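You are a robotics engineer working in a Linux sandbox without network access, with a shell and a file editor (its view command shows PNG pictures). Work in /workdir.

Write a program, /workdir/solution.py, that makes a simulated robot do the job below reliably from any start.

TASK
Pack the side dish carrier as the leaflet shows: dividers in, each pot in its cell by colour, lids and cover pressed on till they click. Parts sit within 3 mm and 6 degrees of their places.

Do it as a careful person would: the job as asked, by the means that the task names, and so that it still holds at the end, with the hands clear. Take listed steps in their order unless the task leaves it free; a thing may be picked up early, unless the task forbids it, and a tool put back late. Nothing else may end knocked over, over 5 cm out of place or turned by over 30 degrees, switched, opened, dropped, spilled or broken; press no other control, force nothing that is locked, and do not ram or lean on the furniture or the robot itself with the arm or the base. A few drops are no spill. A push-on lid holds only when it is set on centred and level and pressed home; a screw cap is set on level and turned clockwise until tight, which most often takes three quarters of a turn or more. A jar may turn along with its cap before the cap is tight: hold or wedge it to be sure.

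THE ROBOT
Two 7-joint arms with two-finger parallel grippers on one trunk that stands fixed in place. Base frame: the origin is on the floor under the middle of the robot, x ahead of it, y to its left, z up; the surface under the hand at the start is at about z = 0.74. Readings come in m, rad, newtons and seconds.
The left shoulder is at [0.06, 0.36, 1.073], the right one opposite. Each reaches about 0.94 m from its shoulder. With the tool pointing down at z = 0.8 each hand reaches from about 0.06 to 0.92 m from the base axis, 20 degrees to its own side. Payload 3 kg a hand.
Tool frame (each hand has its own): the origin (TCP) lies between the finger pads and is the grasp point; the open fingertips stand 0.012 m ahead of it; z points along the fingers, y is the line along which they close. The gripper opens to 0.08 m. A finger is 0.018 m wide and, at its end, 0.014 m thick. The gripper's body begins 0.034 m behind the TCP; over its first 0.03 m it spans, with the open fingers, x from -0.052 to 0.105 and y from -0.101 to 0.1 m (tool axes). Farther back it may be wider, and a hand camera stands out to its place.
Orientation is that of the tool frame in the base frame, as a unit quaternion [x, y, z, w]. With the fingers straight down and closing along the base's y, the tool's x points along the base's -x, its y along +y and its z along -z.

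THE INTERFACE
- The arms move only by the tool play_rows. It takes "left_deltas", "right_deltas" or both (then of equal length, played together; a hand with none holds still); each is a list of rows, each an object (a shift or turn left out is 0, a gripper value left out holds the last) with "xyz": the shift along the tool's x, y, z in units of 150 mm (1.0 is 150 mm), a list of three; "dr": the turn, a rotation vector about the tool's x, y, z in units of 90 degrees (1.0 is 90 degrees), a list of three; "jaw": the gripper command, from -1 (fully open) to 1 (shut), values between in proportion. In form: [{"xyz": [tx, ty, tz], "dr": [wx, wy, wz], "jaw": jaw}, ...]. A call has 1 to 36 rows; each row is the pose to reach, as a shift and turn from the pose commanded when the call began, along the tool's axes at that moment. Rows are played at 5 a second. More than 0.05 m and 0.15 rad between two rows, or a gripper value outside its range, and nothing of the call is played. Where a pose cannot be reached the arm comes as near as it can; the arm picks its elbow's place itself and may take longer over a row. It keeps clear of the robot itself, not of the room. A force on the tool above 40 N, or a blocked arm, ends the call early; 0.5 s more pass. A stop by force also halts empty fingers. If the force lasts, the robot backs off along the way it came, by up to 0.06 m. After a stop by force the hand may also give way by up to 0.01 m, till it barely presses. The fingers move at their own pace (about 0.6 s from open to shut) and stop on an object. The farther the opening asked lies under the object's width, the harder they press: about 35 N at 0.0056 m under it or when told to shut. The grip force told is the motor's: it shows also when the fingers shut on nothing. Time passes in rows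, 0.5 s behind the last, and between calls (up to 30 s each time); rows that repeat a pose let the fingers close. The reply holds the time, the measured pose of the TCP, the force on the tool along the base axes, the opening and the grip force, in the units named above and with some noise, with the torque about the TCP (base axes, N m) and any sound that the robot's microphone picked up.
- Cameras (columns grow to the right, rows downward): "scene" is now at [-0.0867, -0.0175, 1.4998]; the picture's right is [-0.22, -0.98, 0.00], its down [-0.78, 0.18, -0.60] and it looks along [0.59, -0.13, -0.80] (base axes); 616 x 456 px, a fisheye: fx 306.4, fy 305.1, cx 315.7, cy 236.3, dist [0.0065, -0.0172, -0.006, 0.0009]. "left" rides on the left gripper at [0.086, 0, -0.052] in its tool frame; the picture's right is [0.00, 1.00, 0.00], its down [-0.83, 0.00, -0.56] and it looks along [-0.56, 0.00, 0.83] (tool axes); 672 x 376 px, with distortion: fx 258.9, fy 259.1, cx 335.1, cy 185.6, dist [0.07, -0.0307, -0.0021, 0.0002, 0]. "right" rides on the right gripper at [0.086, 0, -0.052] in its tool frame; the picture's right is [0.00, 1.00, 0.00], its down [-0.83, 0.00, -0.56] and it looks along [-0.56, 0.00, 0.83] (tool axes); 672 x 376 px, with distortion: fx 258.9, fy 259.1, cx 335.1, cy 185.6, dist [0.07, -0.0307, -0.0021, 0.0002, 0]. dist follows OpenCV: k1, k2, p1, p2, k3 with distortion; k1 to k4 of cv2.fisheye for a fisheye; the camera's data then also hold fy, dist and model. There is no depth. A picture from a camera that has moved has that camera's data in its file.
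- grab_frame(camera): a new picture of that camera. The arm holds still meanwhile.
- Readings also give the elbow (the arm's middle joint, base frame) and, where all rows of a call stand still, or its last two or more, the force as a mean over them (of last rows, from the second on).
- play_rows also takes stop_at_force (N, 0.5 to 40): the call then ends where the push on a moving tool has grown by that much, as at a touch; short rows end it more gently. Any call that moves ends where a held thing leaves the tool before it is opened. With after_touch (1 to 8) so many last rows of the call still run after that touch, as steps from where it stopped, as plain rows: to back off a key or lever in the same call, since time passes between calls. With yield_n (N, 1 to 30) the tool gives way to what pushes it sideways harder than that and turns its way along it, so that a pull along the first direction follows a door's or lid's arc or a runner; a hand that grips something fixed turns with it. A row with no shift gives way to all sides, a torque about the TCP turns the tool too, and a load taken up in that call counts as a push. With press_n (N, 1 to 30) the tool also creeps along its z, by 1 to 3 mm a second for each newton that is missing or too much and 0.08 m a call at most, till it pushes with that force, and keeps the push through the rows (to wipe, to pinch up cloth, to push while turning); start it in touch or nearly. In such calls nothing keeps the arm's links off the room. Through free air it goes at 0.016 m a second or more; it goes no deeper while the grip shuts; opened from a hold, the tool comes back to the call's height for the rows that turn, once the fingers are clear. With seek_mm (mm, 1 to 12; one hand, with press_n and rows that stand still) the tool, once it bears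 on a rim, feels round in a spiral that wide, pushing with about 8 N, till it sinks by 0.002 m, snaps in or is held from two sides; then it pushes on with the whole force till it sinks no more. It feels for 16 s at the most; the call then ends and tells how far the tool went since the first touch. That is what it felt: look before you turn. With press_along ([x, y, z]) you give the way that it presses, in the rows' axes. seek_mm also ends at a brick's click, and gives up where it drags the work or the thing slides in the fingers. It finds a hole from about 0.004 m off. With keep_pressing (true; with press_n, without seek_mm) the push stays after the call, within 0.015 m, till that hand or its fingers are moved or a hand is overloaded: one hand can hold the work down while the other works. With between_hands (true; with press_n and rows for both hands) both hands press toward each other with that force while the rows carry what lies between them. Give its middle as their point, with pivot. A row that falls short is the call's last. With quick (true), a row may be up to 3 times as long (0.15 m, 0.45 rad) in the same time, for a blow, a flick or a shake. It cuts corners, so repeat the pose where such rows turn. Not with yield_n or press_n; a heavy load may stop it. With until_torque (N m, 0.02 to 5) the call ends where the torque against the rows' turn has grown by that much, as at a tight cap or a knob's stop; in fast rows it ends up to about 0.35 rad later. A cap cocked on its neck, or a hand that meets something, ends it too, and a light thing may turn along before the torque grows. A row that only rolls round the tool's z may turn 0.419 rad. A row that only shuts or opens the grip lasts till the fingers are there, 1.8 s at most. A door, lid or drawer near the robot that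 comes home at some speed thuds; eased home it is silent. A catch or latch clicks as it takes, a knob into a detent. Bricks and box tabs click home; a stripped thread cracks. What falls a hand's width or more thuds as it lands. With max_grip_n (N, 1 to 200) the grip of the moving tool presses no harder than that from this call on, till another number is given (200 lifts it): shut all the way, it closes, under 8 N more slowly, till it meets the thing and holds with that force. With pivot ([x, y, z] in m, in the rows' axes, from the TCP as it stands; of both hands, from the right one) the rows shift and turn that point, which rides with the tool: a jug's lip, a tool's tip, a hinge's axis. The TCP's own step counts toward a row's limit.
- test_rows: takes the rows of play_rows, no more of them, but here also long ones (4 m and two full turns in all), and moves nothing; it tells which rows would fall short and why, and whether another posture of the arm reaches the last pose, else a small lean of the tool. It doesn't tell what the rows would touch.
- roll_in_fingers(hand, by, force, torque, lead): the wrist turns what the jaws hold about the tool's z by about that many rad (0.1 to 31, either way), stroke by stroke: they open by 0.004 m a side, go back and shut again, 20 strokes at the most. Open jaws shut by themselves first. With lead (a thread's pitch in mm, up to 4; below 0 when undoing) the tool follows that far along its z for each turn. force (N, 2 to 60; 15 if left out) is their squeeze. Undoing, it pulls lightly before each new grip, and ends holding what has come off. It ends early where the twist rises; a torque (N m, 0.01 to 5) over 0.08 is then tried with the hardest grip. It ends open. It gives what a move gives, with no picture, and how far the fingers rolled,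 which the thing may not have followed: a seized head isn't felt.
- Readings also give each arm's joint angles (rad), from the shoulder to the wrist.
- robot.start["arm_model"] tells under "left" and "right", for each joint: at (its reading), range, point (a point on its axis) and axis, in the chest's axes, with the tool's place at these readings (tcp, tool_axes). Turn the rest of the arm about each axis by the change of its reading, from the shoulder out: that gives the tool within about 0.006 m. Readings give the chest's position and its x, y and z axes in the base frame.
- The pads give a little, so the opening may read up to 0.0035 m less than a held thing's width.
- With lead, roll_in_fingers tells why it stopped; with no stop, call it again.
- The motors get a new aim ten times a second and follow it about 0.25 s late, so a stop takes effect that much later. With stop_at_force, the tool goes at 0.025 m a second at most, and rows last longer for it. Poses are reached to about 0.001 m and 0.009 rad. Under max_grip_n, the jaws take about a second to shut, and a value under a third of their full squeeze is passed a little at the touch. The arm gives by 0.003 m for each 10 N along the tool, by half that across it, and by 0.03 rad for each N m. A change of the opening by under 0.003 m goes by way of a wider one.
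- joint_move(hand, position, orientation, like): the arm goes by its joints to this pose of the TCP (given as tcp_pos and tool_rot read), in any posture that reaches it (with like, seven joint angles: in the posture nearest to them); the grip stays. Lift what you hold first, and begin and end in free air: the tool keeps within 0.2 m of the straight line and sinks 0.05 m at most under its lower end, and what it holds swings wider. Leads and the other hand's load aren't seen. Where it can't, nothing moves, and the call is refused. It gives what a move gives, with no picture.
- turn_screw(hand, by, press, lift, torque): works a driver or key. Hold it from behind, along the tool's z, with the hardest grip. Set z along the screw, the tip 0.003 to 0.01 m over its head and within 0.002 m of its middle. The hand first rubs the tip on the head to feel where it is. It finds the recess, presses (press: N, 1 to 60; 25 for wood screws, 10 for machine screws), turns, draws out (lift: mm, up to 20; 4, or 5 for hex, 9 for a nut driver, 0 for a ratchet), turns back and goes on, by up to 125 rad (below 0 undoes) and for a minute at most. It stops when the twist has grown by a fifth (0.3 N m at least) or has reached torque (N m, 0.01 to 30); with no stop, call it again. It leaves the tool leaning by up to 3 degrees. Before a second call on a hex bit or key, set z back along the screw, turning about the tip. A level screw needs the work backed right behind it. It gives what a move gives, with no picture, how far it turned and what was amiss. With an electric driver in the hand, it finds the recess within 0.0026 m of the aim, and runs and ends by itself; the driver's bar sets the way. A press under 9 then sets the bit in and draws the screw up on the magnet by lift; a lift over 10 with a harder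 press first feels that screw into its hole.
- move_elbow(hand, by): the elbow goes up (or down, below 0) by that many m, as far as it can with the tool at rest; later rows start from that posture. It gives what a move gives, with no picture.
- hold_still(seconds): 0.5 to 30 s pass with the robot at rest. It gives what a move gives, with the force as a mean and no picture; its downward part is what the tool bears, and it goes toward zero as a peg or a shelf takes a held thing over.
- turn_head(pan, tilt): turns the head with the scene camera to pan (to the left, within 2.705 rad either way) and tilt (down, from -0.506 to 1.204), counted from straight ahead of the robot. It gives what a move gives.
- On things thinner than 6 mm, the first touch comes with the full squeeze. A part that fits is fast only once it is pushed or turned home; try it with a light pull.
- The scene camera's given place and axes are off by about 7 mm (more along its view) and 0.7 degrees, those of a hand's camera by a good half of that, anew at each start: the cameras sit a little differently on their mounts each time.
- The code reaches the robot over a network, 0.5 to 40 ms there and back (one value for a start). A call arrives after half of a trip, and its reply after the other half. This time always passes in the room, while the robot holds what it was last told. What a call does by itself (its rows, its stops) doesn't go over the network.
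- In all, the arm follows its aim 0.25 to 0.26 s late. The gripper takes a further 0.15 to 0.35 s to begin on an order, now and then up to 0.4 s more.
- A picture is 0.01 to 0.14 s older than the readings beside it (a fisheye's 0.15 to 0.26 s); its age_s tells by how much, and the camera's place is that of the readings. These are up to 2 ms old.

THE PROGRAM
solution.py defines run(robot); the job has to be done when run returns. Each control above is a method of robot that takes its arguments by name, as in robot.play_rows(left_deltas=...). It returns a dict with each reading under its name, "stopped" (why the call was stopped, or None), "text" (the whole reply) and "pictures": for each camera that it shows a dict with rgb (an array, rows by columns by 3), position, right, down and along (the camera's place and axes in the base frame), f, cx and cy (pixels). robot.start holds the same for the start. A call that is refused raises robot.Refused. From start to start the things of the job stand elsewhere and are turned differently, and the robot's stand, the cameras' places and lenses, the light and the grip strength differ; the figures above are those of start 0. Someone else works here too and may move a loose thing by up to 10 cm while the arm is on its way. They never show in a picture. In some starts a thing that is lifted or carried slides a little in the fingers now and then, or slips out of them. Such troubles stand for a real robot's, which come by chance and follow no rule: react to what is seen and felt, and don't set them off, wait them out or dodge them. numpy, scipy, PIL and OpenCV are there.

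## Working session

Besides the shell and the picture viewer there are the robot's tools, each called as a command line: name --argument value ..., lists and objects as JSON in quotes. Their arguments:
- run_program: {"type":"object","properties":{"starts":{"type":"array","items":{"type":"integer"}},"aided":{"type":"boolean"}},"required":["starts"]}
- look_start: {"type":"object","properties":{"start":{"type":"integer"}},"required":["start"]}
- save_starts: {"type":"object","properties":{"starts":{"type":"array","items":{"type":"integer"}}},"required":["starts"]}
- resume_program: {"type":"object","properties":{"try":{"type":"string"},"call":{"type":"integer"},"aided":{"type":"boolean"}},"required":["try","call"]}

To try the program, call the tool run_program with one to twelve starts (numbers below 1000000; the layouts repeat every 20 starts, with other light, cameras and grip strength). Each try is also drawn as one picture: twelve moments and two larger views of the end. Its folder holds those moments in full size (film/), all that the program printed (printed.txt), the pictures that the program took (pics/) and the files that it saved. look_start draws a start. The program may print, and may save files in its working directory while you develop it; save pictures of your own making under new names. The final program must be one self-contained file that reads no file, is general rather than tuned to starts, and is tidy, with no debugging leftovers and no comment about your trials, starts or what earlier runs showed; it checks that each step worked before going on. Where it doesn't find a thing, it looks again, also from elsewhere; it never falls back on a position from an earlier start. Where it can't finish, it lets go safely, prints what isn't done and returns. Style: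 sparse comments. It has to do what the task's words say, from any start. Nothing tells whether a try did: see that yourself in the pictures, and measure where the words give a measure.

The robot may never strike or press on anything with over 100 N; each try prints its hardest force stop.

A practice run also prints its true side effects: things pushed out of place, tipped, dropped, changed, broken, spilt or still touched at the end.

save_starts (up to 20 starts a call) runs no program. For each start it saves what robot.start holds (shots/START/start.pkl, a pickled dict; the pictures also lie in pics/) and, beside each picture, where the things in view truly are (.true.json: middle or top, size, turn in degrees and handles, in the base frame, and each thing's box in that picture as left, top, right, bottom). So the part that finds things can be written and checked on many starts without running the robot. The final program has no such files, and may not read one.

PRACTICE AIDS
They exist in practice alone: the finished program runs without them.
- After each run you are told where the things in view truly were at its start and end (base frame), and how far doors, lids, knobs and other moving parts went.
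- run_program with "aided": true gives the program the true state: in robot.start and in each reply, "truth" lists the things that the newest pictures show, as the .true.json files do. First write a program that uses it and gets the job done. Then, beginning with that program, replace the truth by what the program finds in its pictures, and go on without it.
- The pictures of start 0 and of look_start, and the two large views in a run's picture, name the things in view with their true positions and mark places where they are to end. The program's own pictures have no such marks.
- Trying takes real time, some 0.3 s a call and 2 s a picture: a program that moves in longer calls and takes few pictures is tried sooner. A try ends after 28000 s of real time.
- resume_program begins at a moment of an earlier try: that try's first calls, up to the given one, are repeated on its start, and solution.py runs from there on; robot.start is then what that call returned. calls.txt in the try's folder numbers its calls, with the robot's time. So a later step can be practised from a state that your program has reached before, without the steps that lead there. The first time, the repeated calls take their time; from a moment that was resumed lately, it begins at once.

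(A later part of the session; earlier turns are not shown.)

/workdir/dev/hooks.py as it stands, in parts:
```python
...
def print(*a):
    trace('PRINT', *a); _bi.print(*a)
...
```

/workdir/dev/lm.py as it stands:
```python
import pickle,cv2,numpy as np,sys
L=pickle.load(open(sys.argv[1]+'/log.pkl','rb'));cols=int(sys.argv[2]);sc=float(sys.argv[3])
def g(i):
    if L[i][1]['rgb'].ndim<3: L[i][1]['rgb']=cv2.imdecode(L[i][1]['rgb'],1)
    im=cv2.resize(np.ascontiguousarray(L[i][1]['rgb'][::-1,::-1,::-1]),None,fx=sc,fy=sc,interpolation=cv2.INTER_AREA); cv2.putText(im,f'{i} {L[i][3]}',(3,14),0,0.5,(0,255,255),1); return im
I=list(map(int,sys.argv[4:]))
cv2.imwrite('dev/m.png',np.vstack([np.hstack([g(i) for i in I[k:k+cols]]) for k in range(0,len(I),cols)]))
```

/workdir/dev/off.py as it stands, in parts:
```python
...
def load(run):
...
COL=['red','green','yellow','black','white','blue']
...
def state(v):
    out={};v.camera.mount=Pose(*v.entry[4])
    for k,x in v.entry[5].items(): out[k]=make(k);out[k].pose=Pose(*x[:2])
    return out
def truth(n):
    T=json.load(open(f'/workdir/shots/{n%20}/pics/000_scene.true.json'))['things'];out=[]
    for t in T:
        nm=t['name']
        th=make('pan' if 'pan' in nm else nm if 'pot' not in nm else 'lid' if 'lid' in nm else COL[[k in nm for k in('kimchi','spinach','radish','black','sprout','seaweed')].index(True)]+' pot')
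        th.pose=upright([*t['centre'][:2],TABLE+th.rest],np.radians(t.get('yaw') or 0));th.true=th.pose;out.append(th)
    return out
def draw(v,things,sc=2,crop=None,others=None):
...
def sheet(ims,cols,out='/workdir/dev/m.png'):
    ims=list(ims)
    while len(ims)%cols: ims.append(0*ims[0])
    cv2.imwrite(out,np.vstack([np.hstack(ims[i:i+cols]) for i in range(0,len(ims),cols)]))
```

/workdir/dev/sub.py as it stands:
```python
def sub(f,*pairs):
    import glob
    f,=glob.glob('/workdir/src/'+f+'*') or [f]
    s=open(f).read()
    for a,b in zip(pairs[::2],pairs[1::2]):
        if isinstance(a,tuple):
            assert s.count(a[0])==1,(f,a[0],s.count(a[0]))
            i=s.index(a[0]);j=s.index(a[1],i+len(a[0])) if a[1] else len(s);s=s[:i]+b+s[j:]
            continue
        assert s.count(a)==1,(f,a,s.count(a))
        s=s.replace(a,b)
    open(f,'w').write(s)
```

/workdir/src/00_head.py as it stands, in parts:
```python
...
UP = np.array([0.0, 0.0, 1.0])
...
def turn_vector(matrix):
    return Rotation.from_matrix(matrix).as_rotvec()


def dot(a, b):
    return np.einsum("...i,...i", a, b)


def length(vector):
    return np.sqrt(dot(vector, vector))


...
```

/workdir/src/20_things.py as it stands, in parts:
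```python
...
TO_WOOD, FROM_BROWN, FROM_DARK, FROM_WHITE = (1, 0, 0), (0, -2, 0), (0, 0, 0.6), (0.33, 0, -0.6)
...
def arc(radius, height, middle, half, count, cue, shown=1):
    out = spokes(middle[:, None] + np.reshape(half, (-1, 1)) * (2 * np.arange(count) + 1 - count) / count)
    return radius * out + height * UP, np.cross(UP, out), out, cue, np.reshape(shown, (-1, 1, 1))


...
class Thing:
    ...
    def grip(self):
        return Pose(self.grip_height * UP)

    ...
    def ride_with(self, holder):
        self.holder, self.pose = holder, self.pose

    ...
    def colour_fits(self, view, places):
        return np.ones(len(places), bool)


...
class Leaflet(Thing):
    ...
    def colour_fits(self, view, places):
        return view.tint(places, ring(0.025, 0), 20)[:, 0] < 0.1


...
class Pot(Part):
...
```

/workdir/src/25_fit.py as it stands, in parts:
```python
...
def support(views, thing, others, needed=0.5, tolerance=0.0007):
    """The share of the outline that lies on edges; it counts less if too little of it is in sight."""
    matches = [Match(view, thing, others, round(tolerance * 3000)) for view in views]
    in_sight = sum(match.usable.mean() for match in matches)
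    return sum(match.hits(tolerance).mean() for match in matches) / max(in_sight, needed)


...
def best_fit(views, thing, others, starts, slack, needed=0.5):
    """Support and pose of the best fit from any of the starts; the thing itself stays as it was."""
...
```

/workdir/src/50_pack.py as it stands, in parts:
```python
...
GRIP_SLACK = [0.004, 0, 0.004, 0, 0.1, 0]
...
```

View /workdir/dev/m.png

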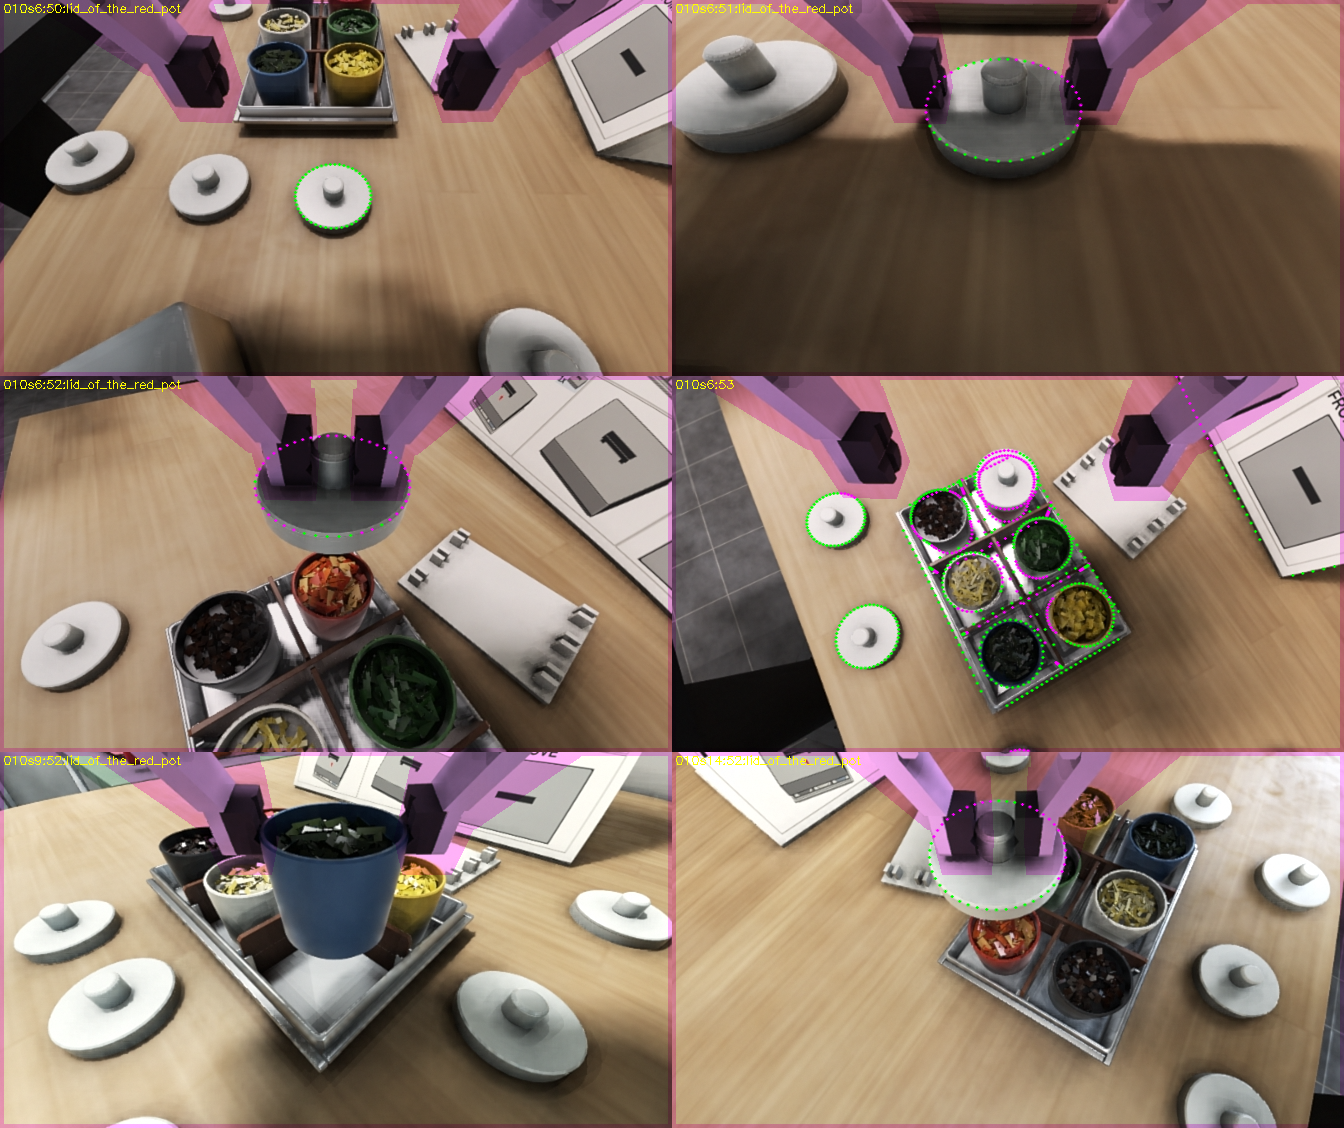

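```bash
cd /workdir; awk '/PLAN blue pot/,/PLAN lid/' runs/010_start9/trace.txt | cut -d'|' -f1 | cut -c1-170 | sed -n '9,42p'; echo; awk '/PLAN long/,/PLAN red/' runs/010_start14/trace.txt | cut -d'|' -f1 | cut -c1-170 | grep -v '^track pan'
```

```text
  #164 t276.5 l n4 [0.7037 0.0332 0.8037] y-0.52 e[0.1 0.2 0. ] [-2  1  1] F[0.3, -0.3, -0.8] w0.0511    
  #165 t281.1 l n20 [ 0.5709 -0.2372  0.8399] y-0.60 e[-0.1  0.2 -0.8] [ 0 -3  0] F[-0.6, 0.0, -0.7] w0.0511    
  #166 picture 48 left
check_grip blue pot None 0.85->0.85 fit 0.87 [ 0.3 -0.   0.4] [ 0 -4  0] at [ 0.5712 -0.2373  0.7912] y-0.600 moved 0.0 err[ 0.2 -0.3] 0s
detect pan False 0.25->0.25  at [ 0.6051 -0.1695  0.74  ] y1.572 moved 0.0 err[0.1 0.5] 0s
track pan True 0.25->0.63 fit 0.63 [ 1.6 -0.6  0. ] [ 0  0 -2] at [ 0.6067 -0.17    0.74  ] y1.570 moved 2.0 err[ 1.7 -0. ] 0s
  #167 t282.7 l n3 [ 0.5725 -0.2379  0.833 ] y-0.60 e[ 0.  -0.   0.3] [ 0 -3  2] F[-0.2, 1.0, -0.7] w0.0511    
  #168 t285.7 l n12 [ 0.5728 -0.2373  0.7927] y-0.60 e[0.3 0.6 5. ] [ 0 -3  2] F[0.0, -0.2, 0.6] w0.0511 {'stop_at_force': 4} TOUCH  
  #169 t287.8 l n2 [ 0.5728 -0.2373  0.7927] y-0.60 e[0. 0. 0.] [ 0 -3  2] F[1.0, -0.2, -0.1] w0.0599    
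  #170 t289.1 l n4 [ 0.5731 -0.2373  0.8232] y-0.60 e[0.3 0.  0.5] [ 0 -3  2] F[0.0, 0.2, -0.3] w0.0599    
  #171 t290.8 l n6 [ 0.5741 -0.149   0.9291] y-0.61 e[-0.8 -0.7 -0.3] [-2  1 -6] F[-0.4, -0.8, 0.5] w0.0797    
  #172 picture 49 left
track pan True 0.57->1.00 fit 1.00 [-1.7  0.3  0. ] [0 0 2] at [ 0.605  -0.1697  0.74  ] y1.572 moved 2.0 err[-0.   0.3] 0s
track blue pot True 0.55->0.98 fit 0.98 [ 1.7 -0.2 -0. ] [0 0 0] at [ 0.5732 -0.2374  0.744 ] y-0.598 moved 1.7 err[ 0.2 -0.4] 0s
INSPECT [('blue pot', False, 2.2)]
PLAN blue pot right [ 0.   0.  48.7] [ 0.  -0.2  0. ] 1.31 2.36
  #173 t295.4 l n18 [0.4193 0.5213 0.9987] y0.20 e[-0.7  1.3 -1.3] [-6 -3  2] F[1.1, -0.7, 1.3] w0.0797    
  #174 t298.1 r n10 [ 0.5571 -0.2546  0.8807] y0.70 e[ 2.  -1.6 -1.9] [ 2  5 -7] F[0.6, 0.3, -0.4] w0.0801    
  #175 picture 50 right
track pan True 0.76->0.92 fit 0.77 [0.4 0.3 0. ] [0 0 5] at [ 0.6054 -0.1777  0.74  ] y1.576 moved 8.3 err[ 0.4 -7.7] 0s
track blue pot True 0.10->0.98 fit 0.14 [-2.9 -3.7 -0. ] [0 0 0] at [ 0.5734 -0.2368  0.744 ] y0.715 moved 8.7 err[0.4 0.2] 0s
  #176 t299.8 r n4 [ 0.5715 -0.2413  0.8207] y0.71 e[ 2.6 -0.6 -1.4] [ 0  2 -5] F[-0.5, 0.0, -0.3] w0.0801    
  #177 t301.9 r n8 [ 0.5734 -0.2368  0.7932] y0.71 e[-0.   0.   0.5] [ 0  1 -3] F[0.1, -1.0, 0.1] w0.0801 {'stop_at_force': 4}   
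  #178 picture 51 right
  #179 t304.5 r n3 [ 0.574  -0.2368  0.7935] y0.71 e[0.6 0.  0.8] [ 0  1 -1] F[1.1, 0.2, 0.3] w0.0505 {'max_grip_n': 20}   
  #180 t305.8 r n4 [ 0.5737 -0.2366  0.8081] y0.71 e[0.2 0.2 0.3] [ 0  1 -3] F[-0.2, -0.2, -0.9] w0.0505    
  #181 t308.4 r n10 [ 0.5731 -0.2451  0.8418] y0.79 e[1.  0.5 0.3] [ 1  1 -2] F[-0.3, 0.1, -0.9] w0.0505    
  #182 picture 52 right
check_grip blue pot None 0.93->0.93 fit 0.96 [-0.  -0.   0.7] [ 0 13  0] at [ 0.5727 -0.2454  0.7923] y0.788 moved 0.0 err[0.7 0.6] 0s
track pan True 0.54->0.89 fit 0.65 [ 0.2 -1.1  0. ] [0 0 0] at [ 0.6057 -0.1691  0.74  ] y1.575 moved 8.7 err[0.7 0.9] 0s
  #183 t309.8 r n3 [ 0.5719 -0.2381  0.8328] y0.79 e[-0.4 -1.2 -0.7] [ 1  1 -2] F[0.6, 0.6, -0.9] w0.0505    
  #184 t312.9 r n12 [ 0.573  -0.2357  0.7935] y0.79 e[0.7 1.2 5. ] [1 1 1] F[0.4, 0.2, 0.3] w0.0505 {'stop_at_force': 4} TOUCH  
  #185 t314.2 r n2 [ 0.573  -0.2357  0.7935] y0.79 e[0. 0. 0.] [1 1 1] F[0.4, -0.5, -0.3] w0.0598    
  #186 t315.5 r n4 [ 0.5734 -0.2361  0.8231] y0.79 e[ 0.4 -0.4 -0.4] [ 2 -1 -2] F[0.5, -0.4, 0.2] w0.0598    

PLAN long divider left [ 0.  0. 32.] [0. 0. 0.] 3.14 0
  #25 t55.1 l n10 [0.6591 0.0188 0.9448] y-0.60 e[-1.  -1.2  0.2] [ 4  2 -3] F[0.3, -0.4, -0.6] w0.08    
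  #26 picture 11 left
track long divider True 0.73->0.73 fit 0.74 [ 0.1 -0.   0. ] [0 0 4] at [0.6848 0.0032 0.745 ] y-1.297 moved 0.0 err[-0.2  0.2] 0s
  #27 t57.3 l n8 [0.6849 0.0036 0.8065] y-1.30 e[ 0.1  0.4 -0.5] [-4  1  0] F[0.7, -0.5, -0.5] w0.013    
  #28 t60.3 r n12 [ 0.4232 -0.1669  0.9637] y1.10 e[ 0.3 -0.1  0.8] [-3  1  1] F[0.2, -0.3, 0.1] w0.0801    
  #29 t62.4 l n8 [0.6849 0.0025 0.7771] y-1.29 e[ 0.1 -0.7  0.1] [-4  1  3] F[0.2, -0.3, -0.6] w0.013 {'stop_at_force': 4}   
  #30 picture 12 left
  #31 t63.9 l n3 [0.6848 0.0026 0.7769] y-1.29 e[-0.  -0.6 -0.1] [-4  1  3] F[-0.3, 0.8, 0.3] w0.0026 {'max_grip_n': 30}   
  #32 t65.2 l n4 [0.6846 0.0026 0.7928] y-1.29 e[-0.2 -0.6  0.8] [-4  1  3] F[0.2, -0.1, 0.1] w0.0026    
  #33 t68.8 l n15 [ 0.5052 -0.0061  0.8238] y-1.56 e[ 0.  -0.4 -0.1] [ 1 -1  6] F[-0.1, 0.0, -0.2] w0.0026    
  #34 picture 13 left
  #35 picture 14 right
check_grip long divider None 0.63->0.63 fit 0.88 [ 1.8 -0.   2.5] [ 0 29  0] at [ 0.5052 -0.0055  0.7919] y-1.559 moved 0.0 err[0.2 0.5] 0s
  #36 t70.0 l n3 [ 0.505  -0.0064  0.8152] y-1.57 e[-0.2 -0.7 -0.7] [ 3  0 -4] F[0.1, -0.3, -0.1] w0.0026    
  #37 t73.1 l n12 [ 0.5055 -0.0058  0.776 ] y-1.57 e[ 0.3 -0.1  5.1] [ 0  0 -4] F[0.4, -0.3, 0.8] w0.0026 {'stop_at_force': 4} TOUCH  
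  #38 t74.4 l n2 [ 0.5055 -0.0048  0.7762] y-1.57 e[0.  1.  0.2] [ 0  0 -4] F[0.6, -0.2, -0.7] w0.0127    
  #39 t75.7 l n4 [ 0.5052 -0.0055  0.8055] y-1.57 e[-0.3 -0.2 -0.6] [ 0  0 -4] F[0.2, -0.3, 0.1] w0.0127    
  #40 t77.2 l n5 [ 0.5061 -0.0159  0.9341] y-1.57 e[ 0.9 -0.4  0.4] [ 0 -1 -2] F[0.5, 0.2, 1.2] w0.0799    
  #41 picture 15 left
track long divider True 1.00->0.92 fit 0.92 [-0.1  2.5 -0. ] [0 0 0] at [ 0.5053 -0.0028  0.744 ] y-1.570 moved 2.5 err[0.3 1.2] 0s
INSPECT [('long divider', True, 2.5)]
PLAN left short divider left [-18.   0.  32.] [0. 0. 0.] 3.14 0
  #42 t80.6 r n12 [ 0.4199 -0.5204  0.9991] y-0.20 e[-0.1 -0.4 -0.9] [-4 -2 -2] F[-0.5, 0.7, 0.2] w0.0801    
  #43 t83.1 l n10 [ 0.6134 -0.0049  0.914 ] y-0.60 e[ 0.1 -1.   0.7] [0 3 1] F[0.5, 0.1, 0.3] w0.0799    
  #44 picture 16 left
track left short divider True 0.80->0.80 fit 0.90 [-0.2  0.5  0. ] [0 0 4] at [ 0.6272 -0.0133  0.745 ] y-1.296 moved 0.0 err[ 0.2 -0.3] 0s
  #45 t85.3 l n8 [0.6216 0.0053 0.8071] y-1.30 e[-0.7  1.3  0.1] [-4 -2 -1] F[0.0, -0.2, 0.1] w0.0124    
  #46 t88.6 r n14 [ 0.4491 -0.1719  0.9328] y1.30 e[-0.2 -0.6 -0.8] [-2  4 -1] F[-0.2, 0.6, -0.2] w0.0801    
  #47 t90.7 l n8 [0.621  0.0042 0.7767] y-1.30 e[-1.3  0.2 -0.3] [ 0  0 -1] F[0.5, -0.2, -0.2] w0.0124 {'stop_at_force': 4}   
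  #48 picture 17 left
  #49 t92.1 l n3 [0.6222 0.004  0.7771] y-1.30 e[-0.1  0.   0.1] [ 0  0 -1] F[0.0, -0.6, 0.2] w0.0023 {'max_grip_n': 30}   
  #50 t93.4 l n4 [0.6225 0.0045 0.7927] y-1.30 e[0.2 0.5 0.7] [ 0  0 -1] F[0.2, -0.4, 0.4] w0.0023    
  #51 t97.7 l n19 [0.486  0.028  0.8245] y-0.00 e[-0.8 -0.7  0.4] [ 4  2 -5] F[0.8, -0.1, -0.6] w0.0023    
  #52 picture 18 left
  #53 picture 19 right
check_grip left short divider None 0.78->0.78 fit 0.67 [-0.9  0.   0.4] [  0 -13   0] at [0.504  0.0281 0.7924] y-0.000 moved 0.0 err[-0.   0.1] 0s
  #54 t99.2 l n3 [0.487  0.028  0.8166] y-0.00 e[ 0.2 -0.7  0.5] [ 4  2 -5] F[-0.3, 0.0, 0.8] w0.0023    
  #55 t102.3 l n12 [0.4872 0.0288 0.7759] y0.00 e[0.4 0.1 4.8] [ 4  2 -3] F[0.0, 0.4, -0.5] w0.0023 {'stop_at_force': 4} TOUCH  
  #56 t103.6 l n2 [0.4872 0.0288 0.7759] y0.00 e[0. 0. 0.] [ 4  2 -3] F[0.4, -0.1, 0.8] w0.0122    
  #57 t104.9 l n4 [0.4869 0.0287 0.8054] y0.00 e[-0.3 -0.1 -0.5] [ 4  2 -2] F[-0.9, -0.1, -0.1] w0.0122    
  #58 t106.6 l n6 [ 0.5144 -0.0051  0.9339] y0.00 e[-0.9  0.1  0.2] [-4  1  1] F[0.2, -0.3, -0.3] w0.0798    
  #59 picture 20 left
track left short divider True 1.00->1.00 fit 1.00 [-0.1 -0.1 -0. ] [0 0 2] at [0.505 0.029 0.744] y0.007 moved 0.3 err[-0. -0.] 0s
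INSPECT [('left short divider', True, 0.3)]
PLAN right short divider left [18.  0. 32.] [0. 0. 0.] 3.14 0
  #60 t110.5 r n14 [ 0.4187 -0.5204  1.0018] y-0.20 e[-1.3 -0.4  1.8] [-2  4  0] F[0.6, -0.4, 0.8] w0.0801    
  #61 t112.4 l n7 [0.6415 0.0038 0.9135] y-0.59 e[-0.7 -0.3  0.2] [2 0 4] F[0.8, 0.2, -0.3] w0.0798    
  #62 picture 21 left
track right short divider True 0.91->0.91 fit 0.88 [-0.3  0.6  0. ] [0 0 4] at [ 0.6561 -0.0053  0.745 ] y-1.296 moved 0.0 err[ 0.1 -0.3] 0s
  #63 t114.6 l n8 [ 0.6611 -0.022   0.8067] y-1.30 e[ 0.1  0.7 -0.3] [ 0  3 -1] F[-0.9, -0.1, -0.4] w0.0131    
  #64 t118.1 r n15 [ 0.4902 -0.2464  0.933 ] y1.50 e[-0.4 -0.2 -0.6] [-4  2 -2] F[0.0, 0.1, 0.5] w0.0801    
  #65 t120.2 l n8 [ 0.6614 -0.0226  0.7781] y-1.30 e[0.4 0.1 1.1] [-2  1 -1] F[-0.2, -0.7, 0.3] w0.0131 {'stop_at_force': 4}   
  #66 picture 22 left
  #67 t121.8 l n3 [ 0.6613 -0.0226  0.7781] y-1.30 e[0.3 0.1 1.1] [-2  1 -1] F[-0.5, -0.5, -0.7] w0.0024 {'max_grip_n': 30}   
  #68 t123.1 l n4 [ 0.6609 -0.0225  0.7918] y-1.30 e[-0.2  0.1 -0.4] [-2  1 -1] F[0.4, 0.2, -1.2] w0.0024    
  #69 t126.8 l n16 [ 0.5231 -0.0399  0.8246] y0.00 e[-0.2 -0.9 -0.5] [ 4 -4 -4] F[0.8, 0.5, -0.2] w0.0024    
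  #70 picture 23 left
  #71 picture 24 right
PRINT The right short divider has slid by 6 mm in the fingers.
check_grip right short divider None 0.73->0.96 fit 0.96 [-1.1 -0.  -2.8] [  0 -51   0] at [ 0.5057 -0.0398  0.7886] y0.004 moved 6.2 err[0.7 0.2] 0s
  #72 t128.1 l n3 [ 0.5242 -0.0393  0.819 ] y0.01 e[-0.4 -0.4  0. ] [ 2 -1  0] F[0.1, 0.5, 0.2] w0.0024    
  #73 t131.2 l n12 [ 0.5249 -0.0391  0.7785] y0.01 e[ 0.3 -0.2  4.5] [ 2 -1 -2] F[-0.3, -0.3, -0.2] w0.0024 {'stop_at_force': 4} TOUCH  
  #74 t132.5 l n2 [ 0.5247 -0.0399  0.7785] y0.01 e[-0.2 -0.8  0. ] [ 2 -1 -2] F[0.2, 0.5, 0.6] w0.0124    
  #75 t133.8 l n4 [ 0.5248 -0.0391  0.8085] y0.01 e[0.  0.4 0. ] [ 2 -1 -2] F[0.3, 0.1, -0.5] w0.0124    
  #76 t135.3 l n5 [ 0.5147 -0.0053  0.9339] y0.01 e[-0.6 -0.3  0.2] [-1 -3  0] F[0.0, -0.4, -0.4] w0.0795    
  #77 picture 25 left
track right short divider True 1.00->0.99 fit 0.99 [0.9 0.7 0. ] [ 0  0 -6] at [ 0.506  -0.0383  0.744 ] y-0.002 moved 1.4 err[-0.   0.7] 0s
INSPECT [('right short divider', True, 1.7)]
PLAN red pot left [ 0.   0.  47.5] [0. 0. 0.] 6.02 0.79
```

```bash
cd /workdir; python dev/lm.py runs/010_start2 3 0.66 0 1 2 3 4 5 6 7 8 9 10 11
```

```text
(no output)
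```

View /workdir/dev/m.png

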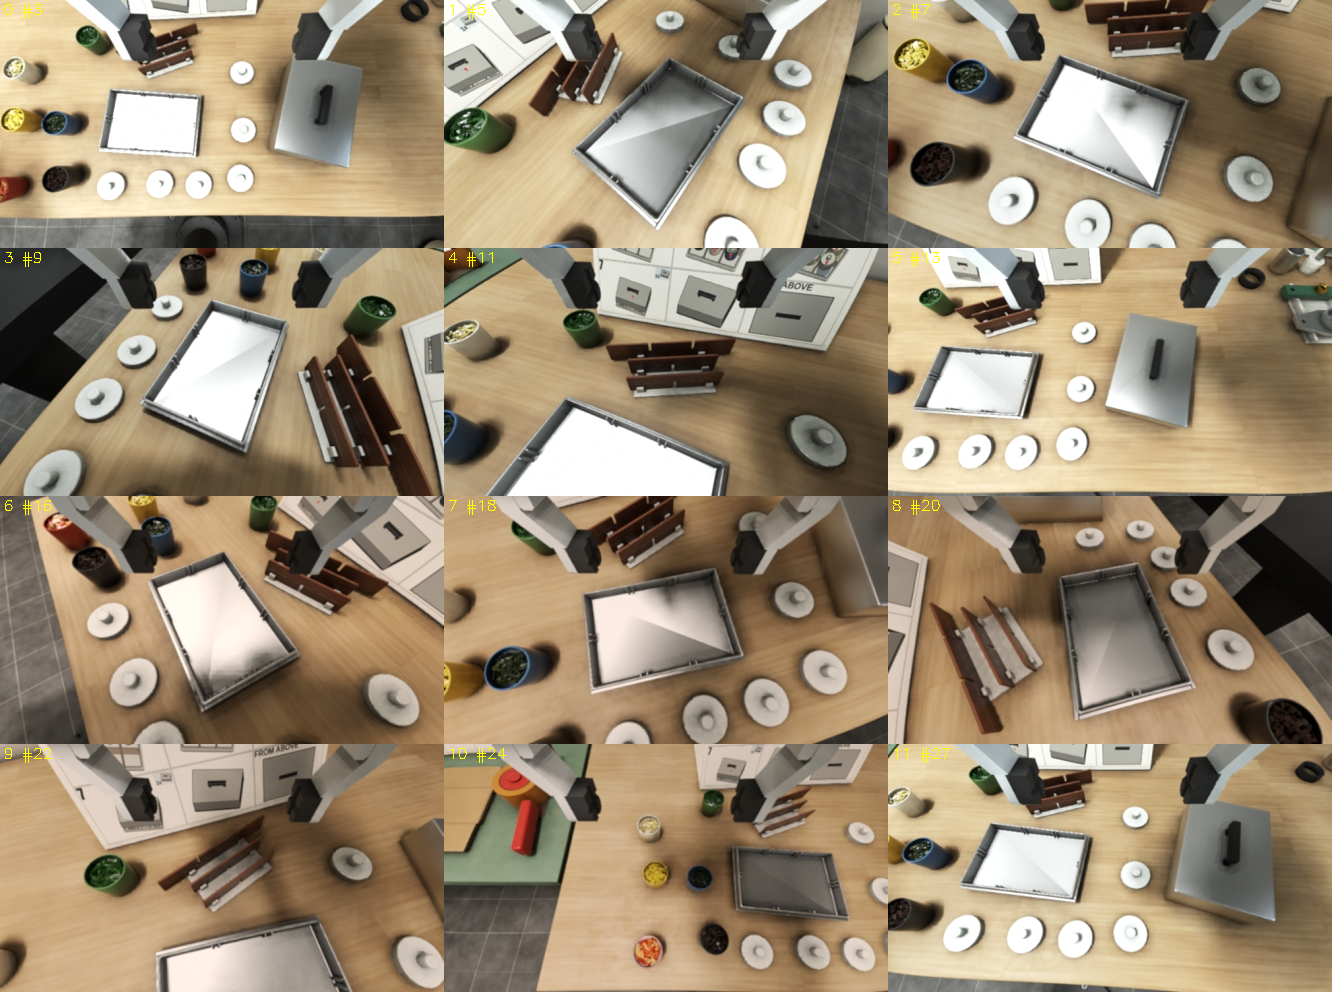

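```bash
cd /workdir/dev; cat > e2.py <<'EOF'
from sub import sub
sub('20','''TO_WOOD, FROM_BROWN, FROM_DARK, FROM_WHITE = (1, 0, 0), (0, -2, 0), (0, 0, 0.6), (0.33, 0, -0.6)
''','''TO_WOOD, FROM_BROWN, FROM_DARK, FROM_WHITE, ANY_WAY = (1, 0, 0), (0, -2, 0), (0, 0, 0.6), (0.33, 0, -0.6), (0, 0, 0)
''',
'''        yield arc(0.0291, 0.0091, near, np.pi, 4 * count, FROM_WHITE)
''','''        if isinstance(self.holder, Arm):  # shaded by the hand
            yield arc(0.0291, 0.0091, near, np.pi, 4 * count, ANY_WAY)
            yield arc(0.0291, 0.0002, near, 1.2, 2 * count, ANY_WAY)
        else:
            yield arc(0.0291, 0.0091, near, np.pi, 4 * count, FROM_WHITE)
''')
sub('25','''class Match:''','''def contrast(change, cues):
    return np.where(cues.any(-1), dot(change, cues), length(change * [1, 1, 0.6]))


class Match:''',
'dot(colours[:, 8:] - colours[:, :-8], cues[:, None])','contrast(colours[:, 8:] - colours[:, :-8], cues[:, None])',
'np.tanh(dot(outer - inner, cues) / 20)','np.tanh(contrast(outer - inner, cues) / 20)')
EOF
python e2.py; cat > t10.py <<'EOF'
from off import *
class A(Arm):
    def __init__(s,p): s.p=p
    pose=property(lambda s:s.p)
ims=[]
for r,i in (('010_start6',52),('010_start9',56),('010_start14',52),('010_start6',56)):
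    V=load(r)[0];v=V[i];t=state(v)['lid of the red pot'];t.ride_with(A(v.tool));p0=t.pose
    s,p=best_fit([v],t,[],[p0],GRIP_SLACK,.3)
    print(r,support([v],t,[],.3),s,(p@t.grip.p-p0@t.grip.p)@p0.R*1000,turn_vector(p0.R.T@p.R)*1000,(p.p-p0.p)@p0.R*1000)
    ims.append(draw(v,[t],1.5,(p0.p+.01*UP,220,160)))
sheet(ims,4)
# colour votes
for r in ('010_start6','010_start9','010_start14','010_start2'):
    V,c,n=load(r);[state(V[i]) for i in range(11,min(len(V),60))];T=truth(n)
    for t in T:
        if isinstance(t,Pot):
            o=''
            for i in range(11):
                v=V[i];u=Match(v,t,T,1.5).usable.mean()
                k=[c[:3] for c in COL if Pot(c,None).colour_fits(v,t.pose.p[None])[0]]
                if u>.6:o+=f' {i}:{k[0] if k else "-"}'
            print(r,t.name,o)
EOF
python t10.py
```

```text
010_start6 0.8423736813229397 0.8653846153846154 [ 1.16 -0.   -1.08] [ -0.   104.93   0.  ] [-1.3   0.   -0.95]
010_start9 0.8992490884407084 0.7275039459249601 [ 0.19 -0.    2.56] [ 0.   58.02  0.  ] [-1.18 -0.    2.6 ]
010_start14 0.9591836734693877 0.9800000000000001 [-0.52  0.    1.05] [0.   0.99 0.  ] [-0.54  0.    1.05]
010_start6 0.9615384615384616 0.9423076923076924 [ 0.17 -0.   -0.45] [-0.   11.57  0.  ] [-0.11 -0.   -0.44]
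010_start6 red pot  0:red 10:-
010_start6 green pot  4:gre 5:gre 7:gre 9:gre 10:gre
010_start6 yellow pot  0:yel 10:yel
010_start6 black pot  0:bla 6:bla 10:-
010_start6 white pot  0:whi 4:whi 10:whi
010_start6 blue pot  0:blu 1:blu 4:blu 6:blu 7:blu 10:blu
010_start9 red pot  0:red 6:red 10:-
010_start9 green pot  0:gre 1:gre 2:gre 4:gre 5:gre 6:gre 9:gre 10:gre
010_start9 yellow pot  0:yel 10:-
010_start9 black pot  0:whi 2:bla 3:bla 6:bla 10:-
010_start9 white pot  0:whi 10:whi
010_start9 blue pot  1:blu 4:blu 6:blu 7:blu 10:blu
010_start14 red pot  10:-
010_start14 green pot  0:gre 1:gre 4:gre 5:gre 6:gre 7:gre 9:gre 10:gre
010_start14 yellow pot  10:yel
010_start14 black pot  0:bla 2:bla 3:bla 6:bla 10:-
010_start14 white pot  0:whi 4:whi 10:whi
010_start14 blue pot  0:blu 2:blu 3:blu 7:blu 10:-
010_start2 red pot  10:-
010_start2 green pot  1:gre 3:gre 5:gre 9:gre 10:gre
010_start2 yellow pot  2:yel 10:-
010_start2 black pot  0:bla 2:bla 3:bla 8:bla 10:-
010_start2 white pot  0:whi 4:whi 10:whi
010_start2 blue pot  0:blu 2:blu 3:blu 7:blu 10:-
```

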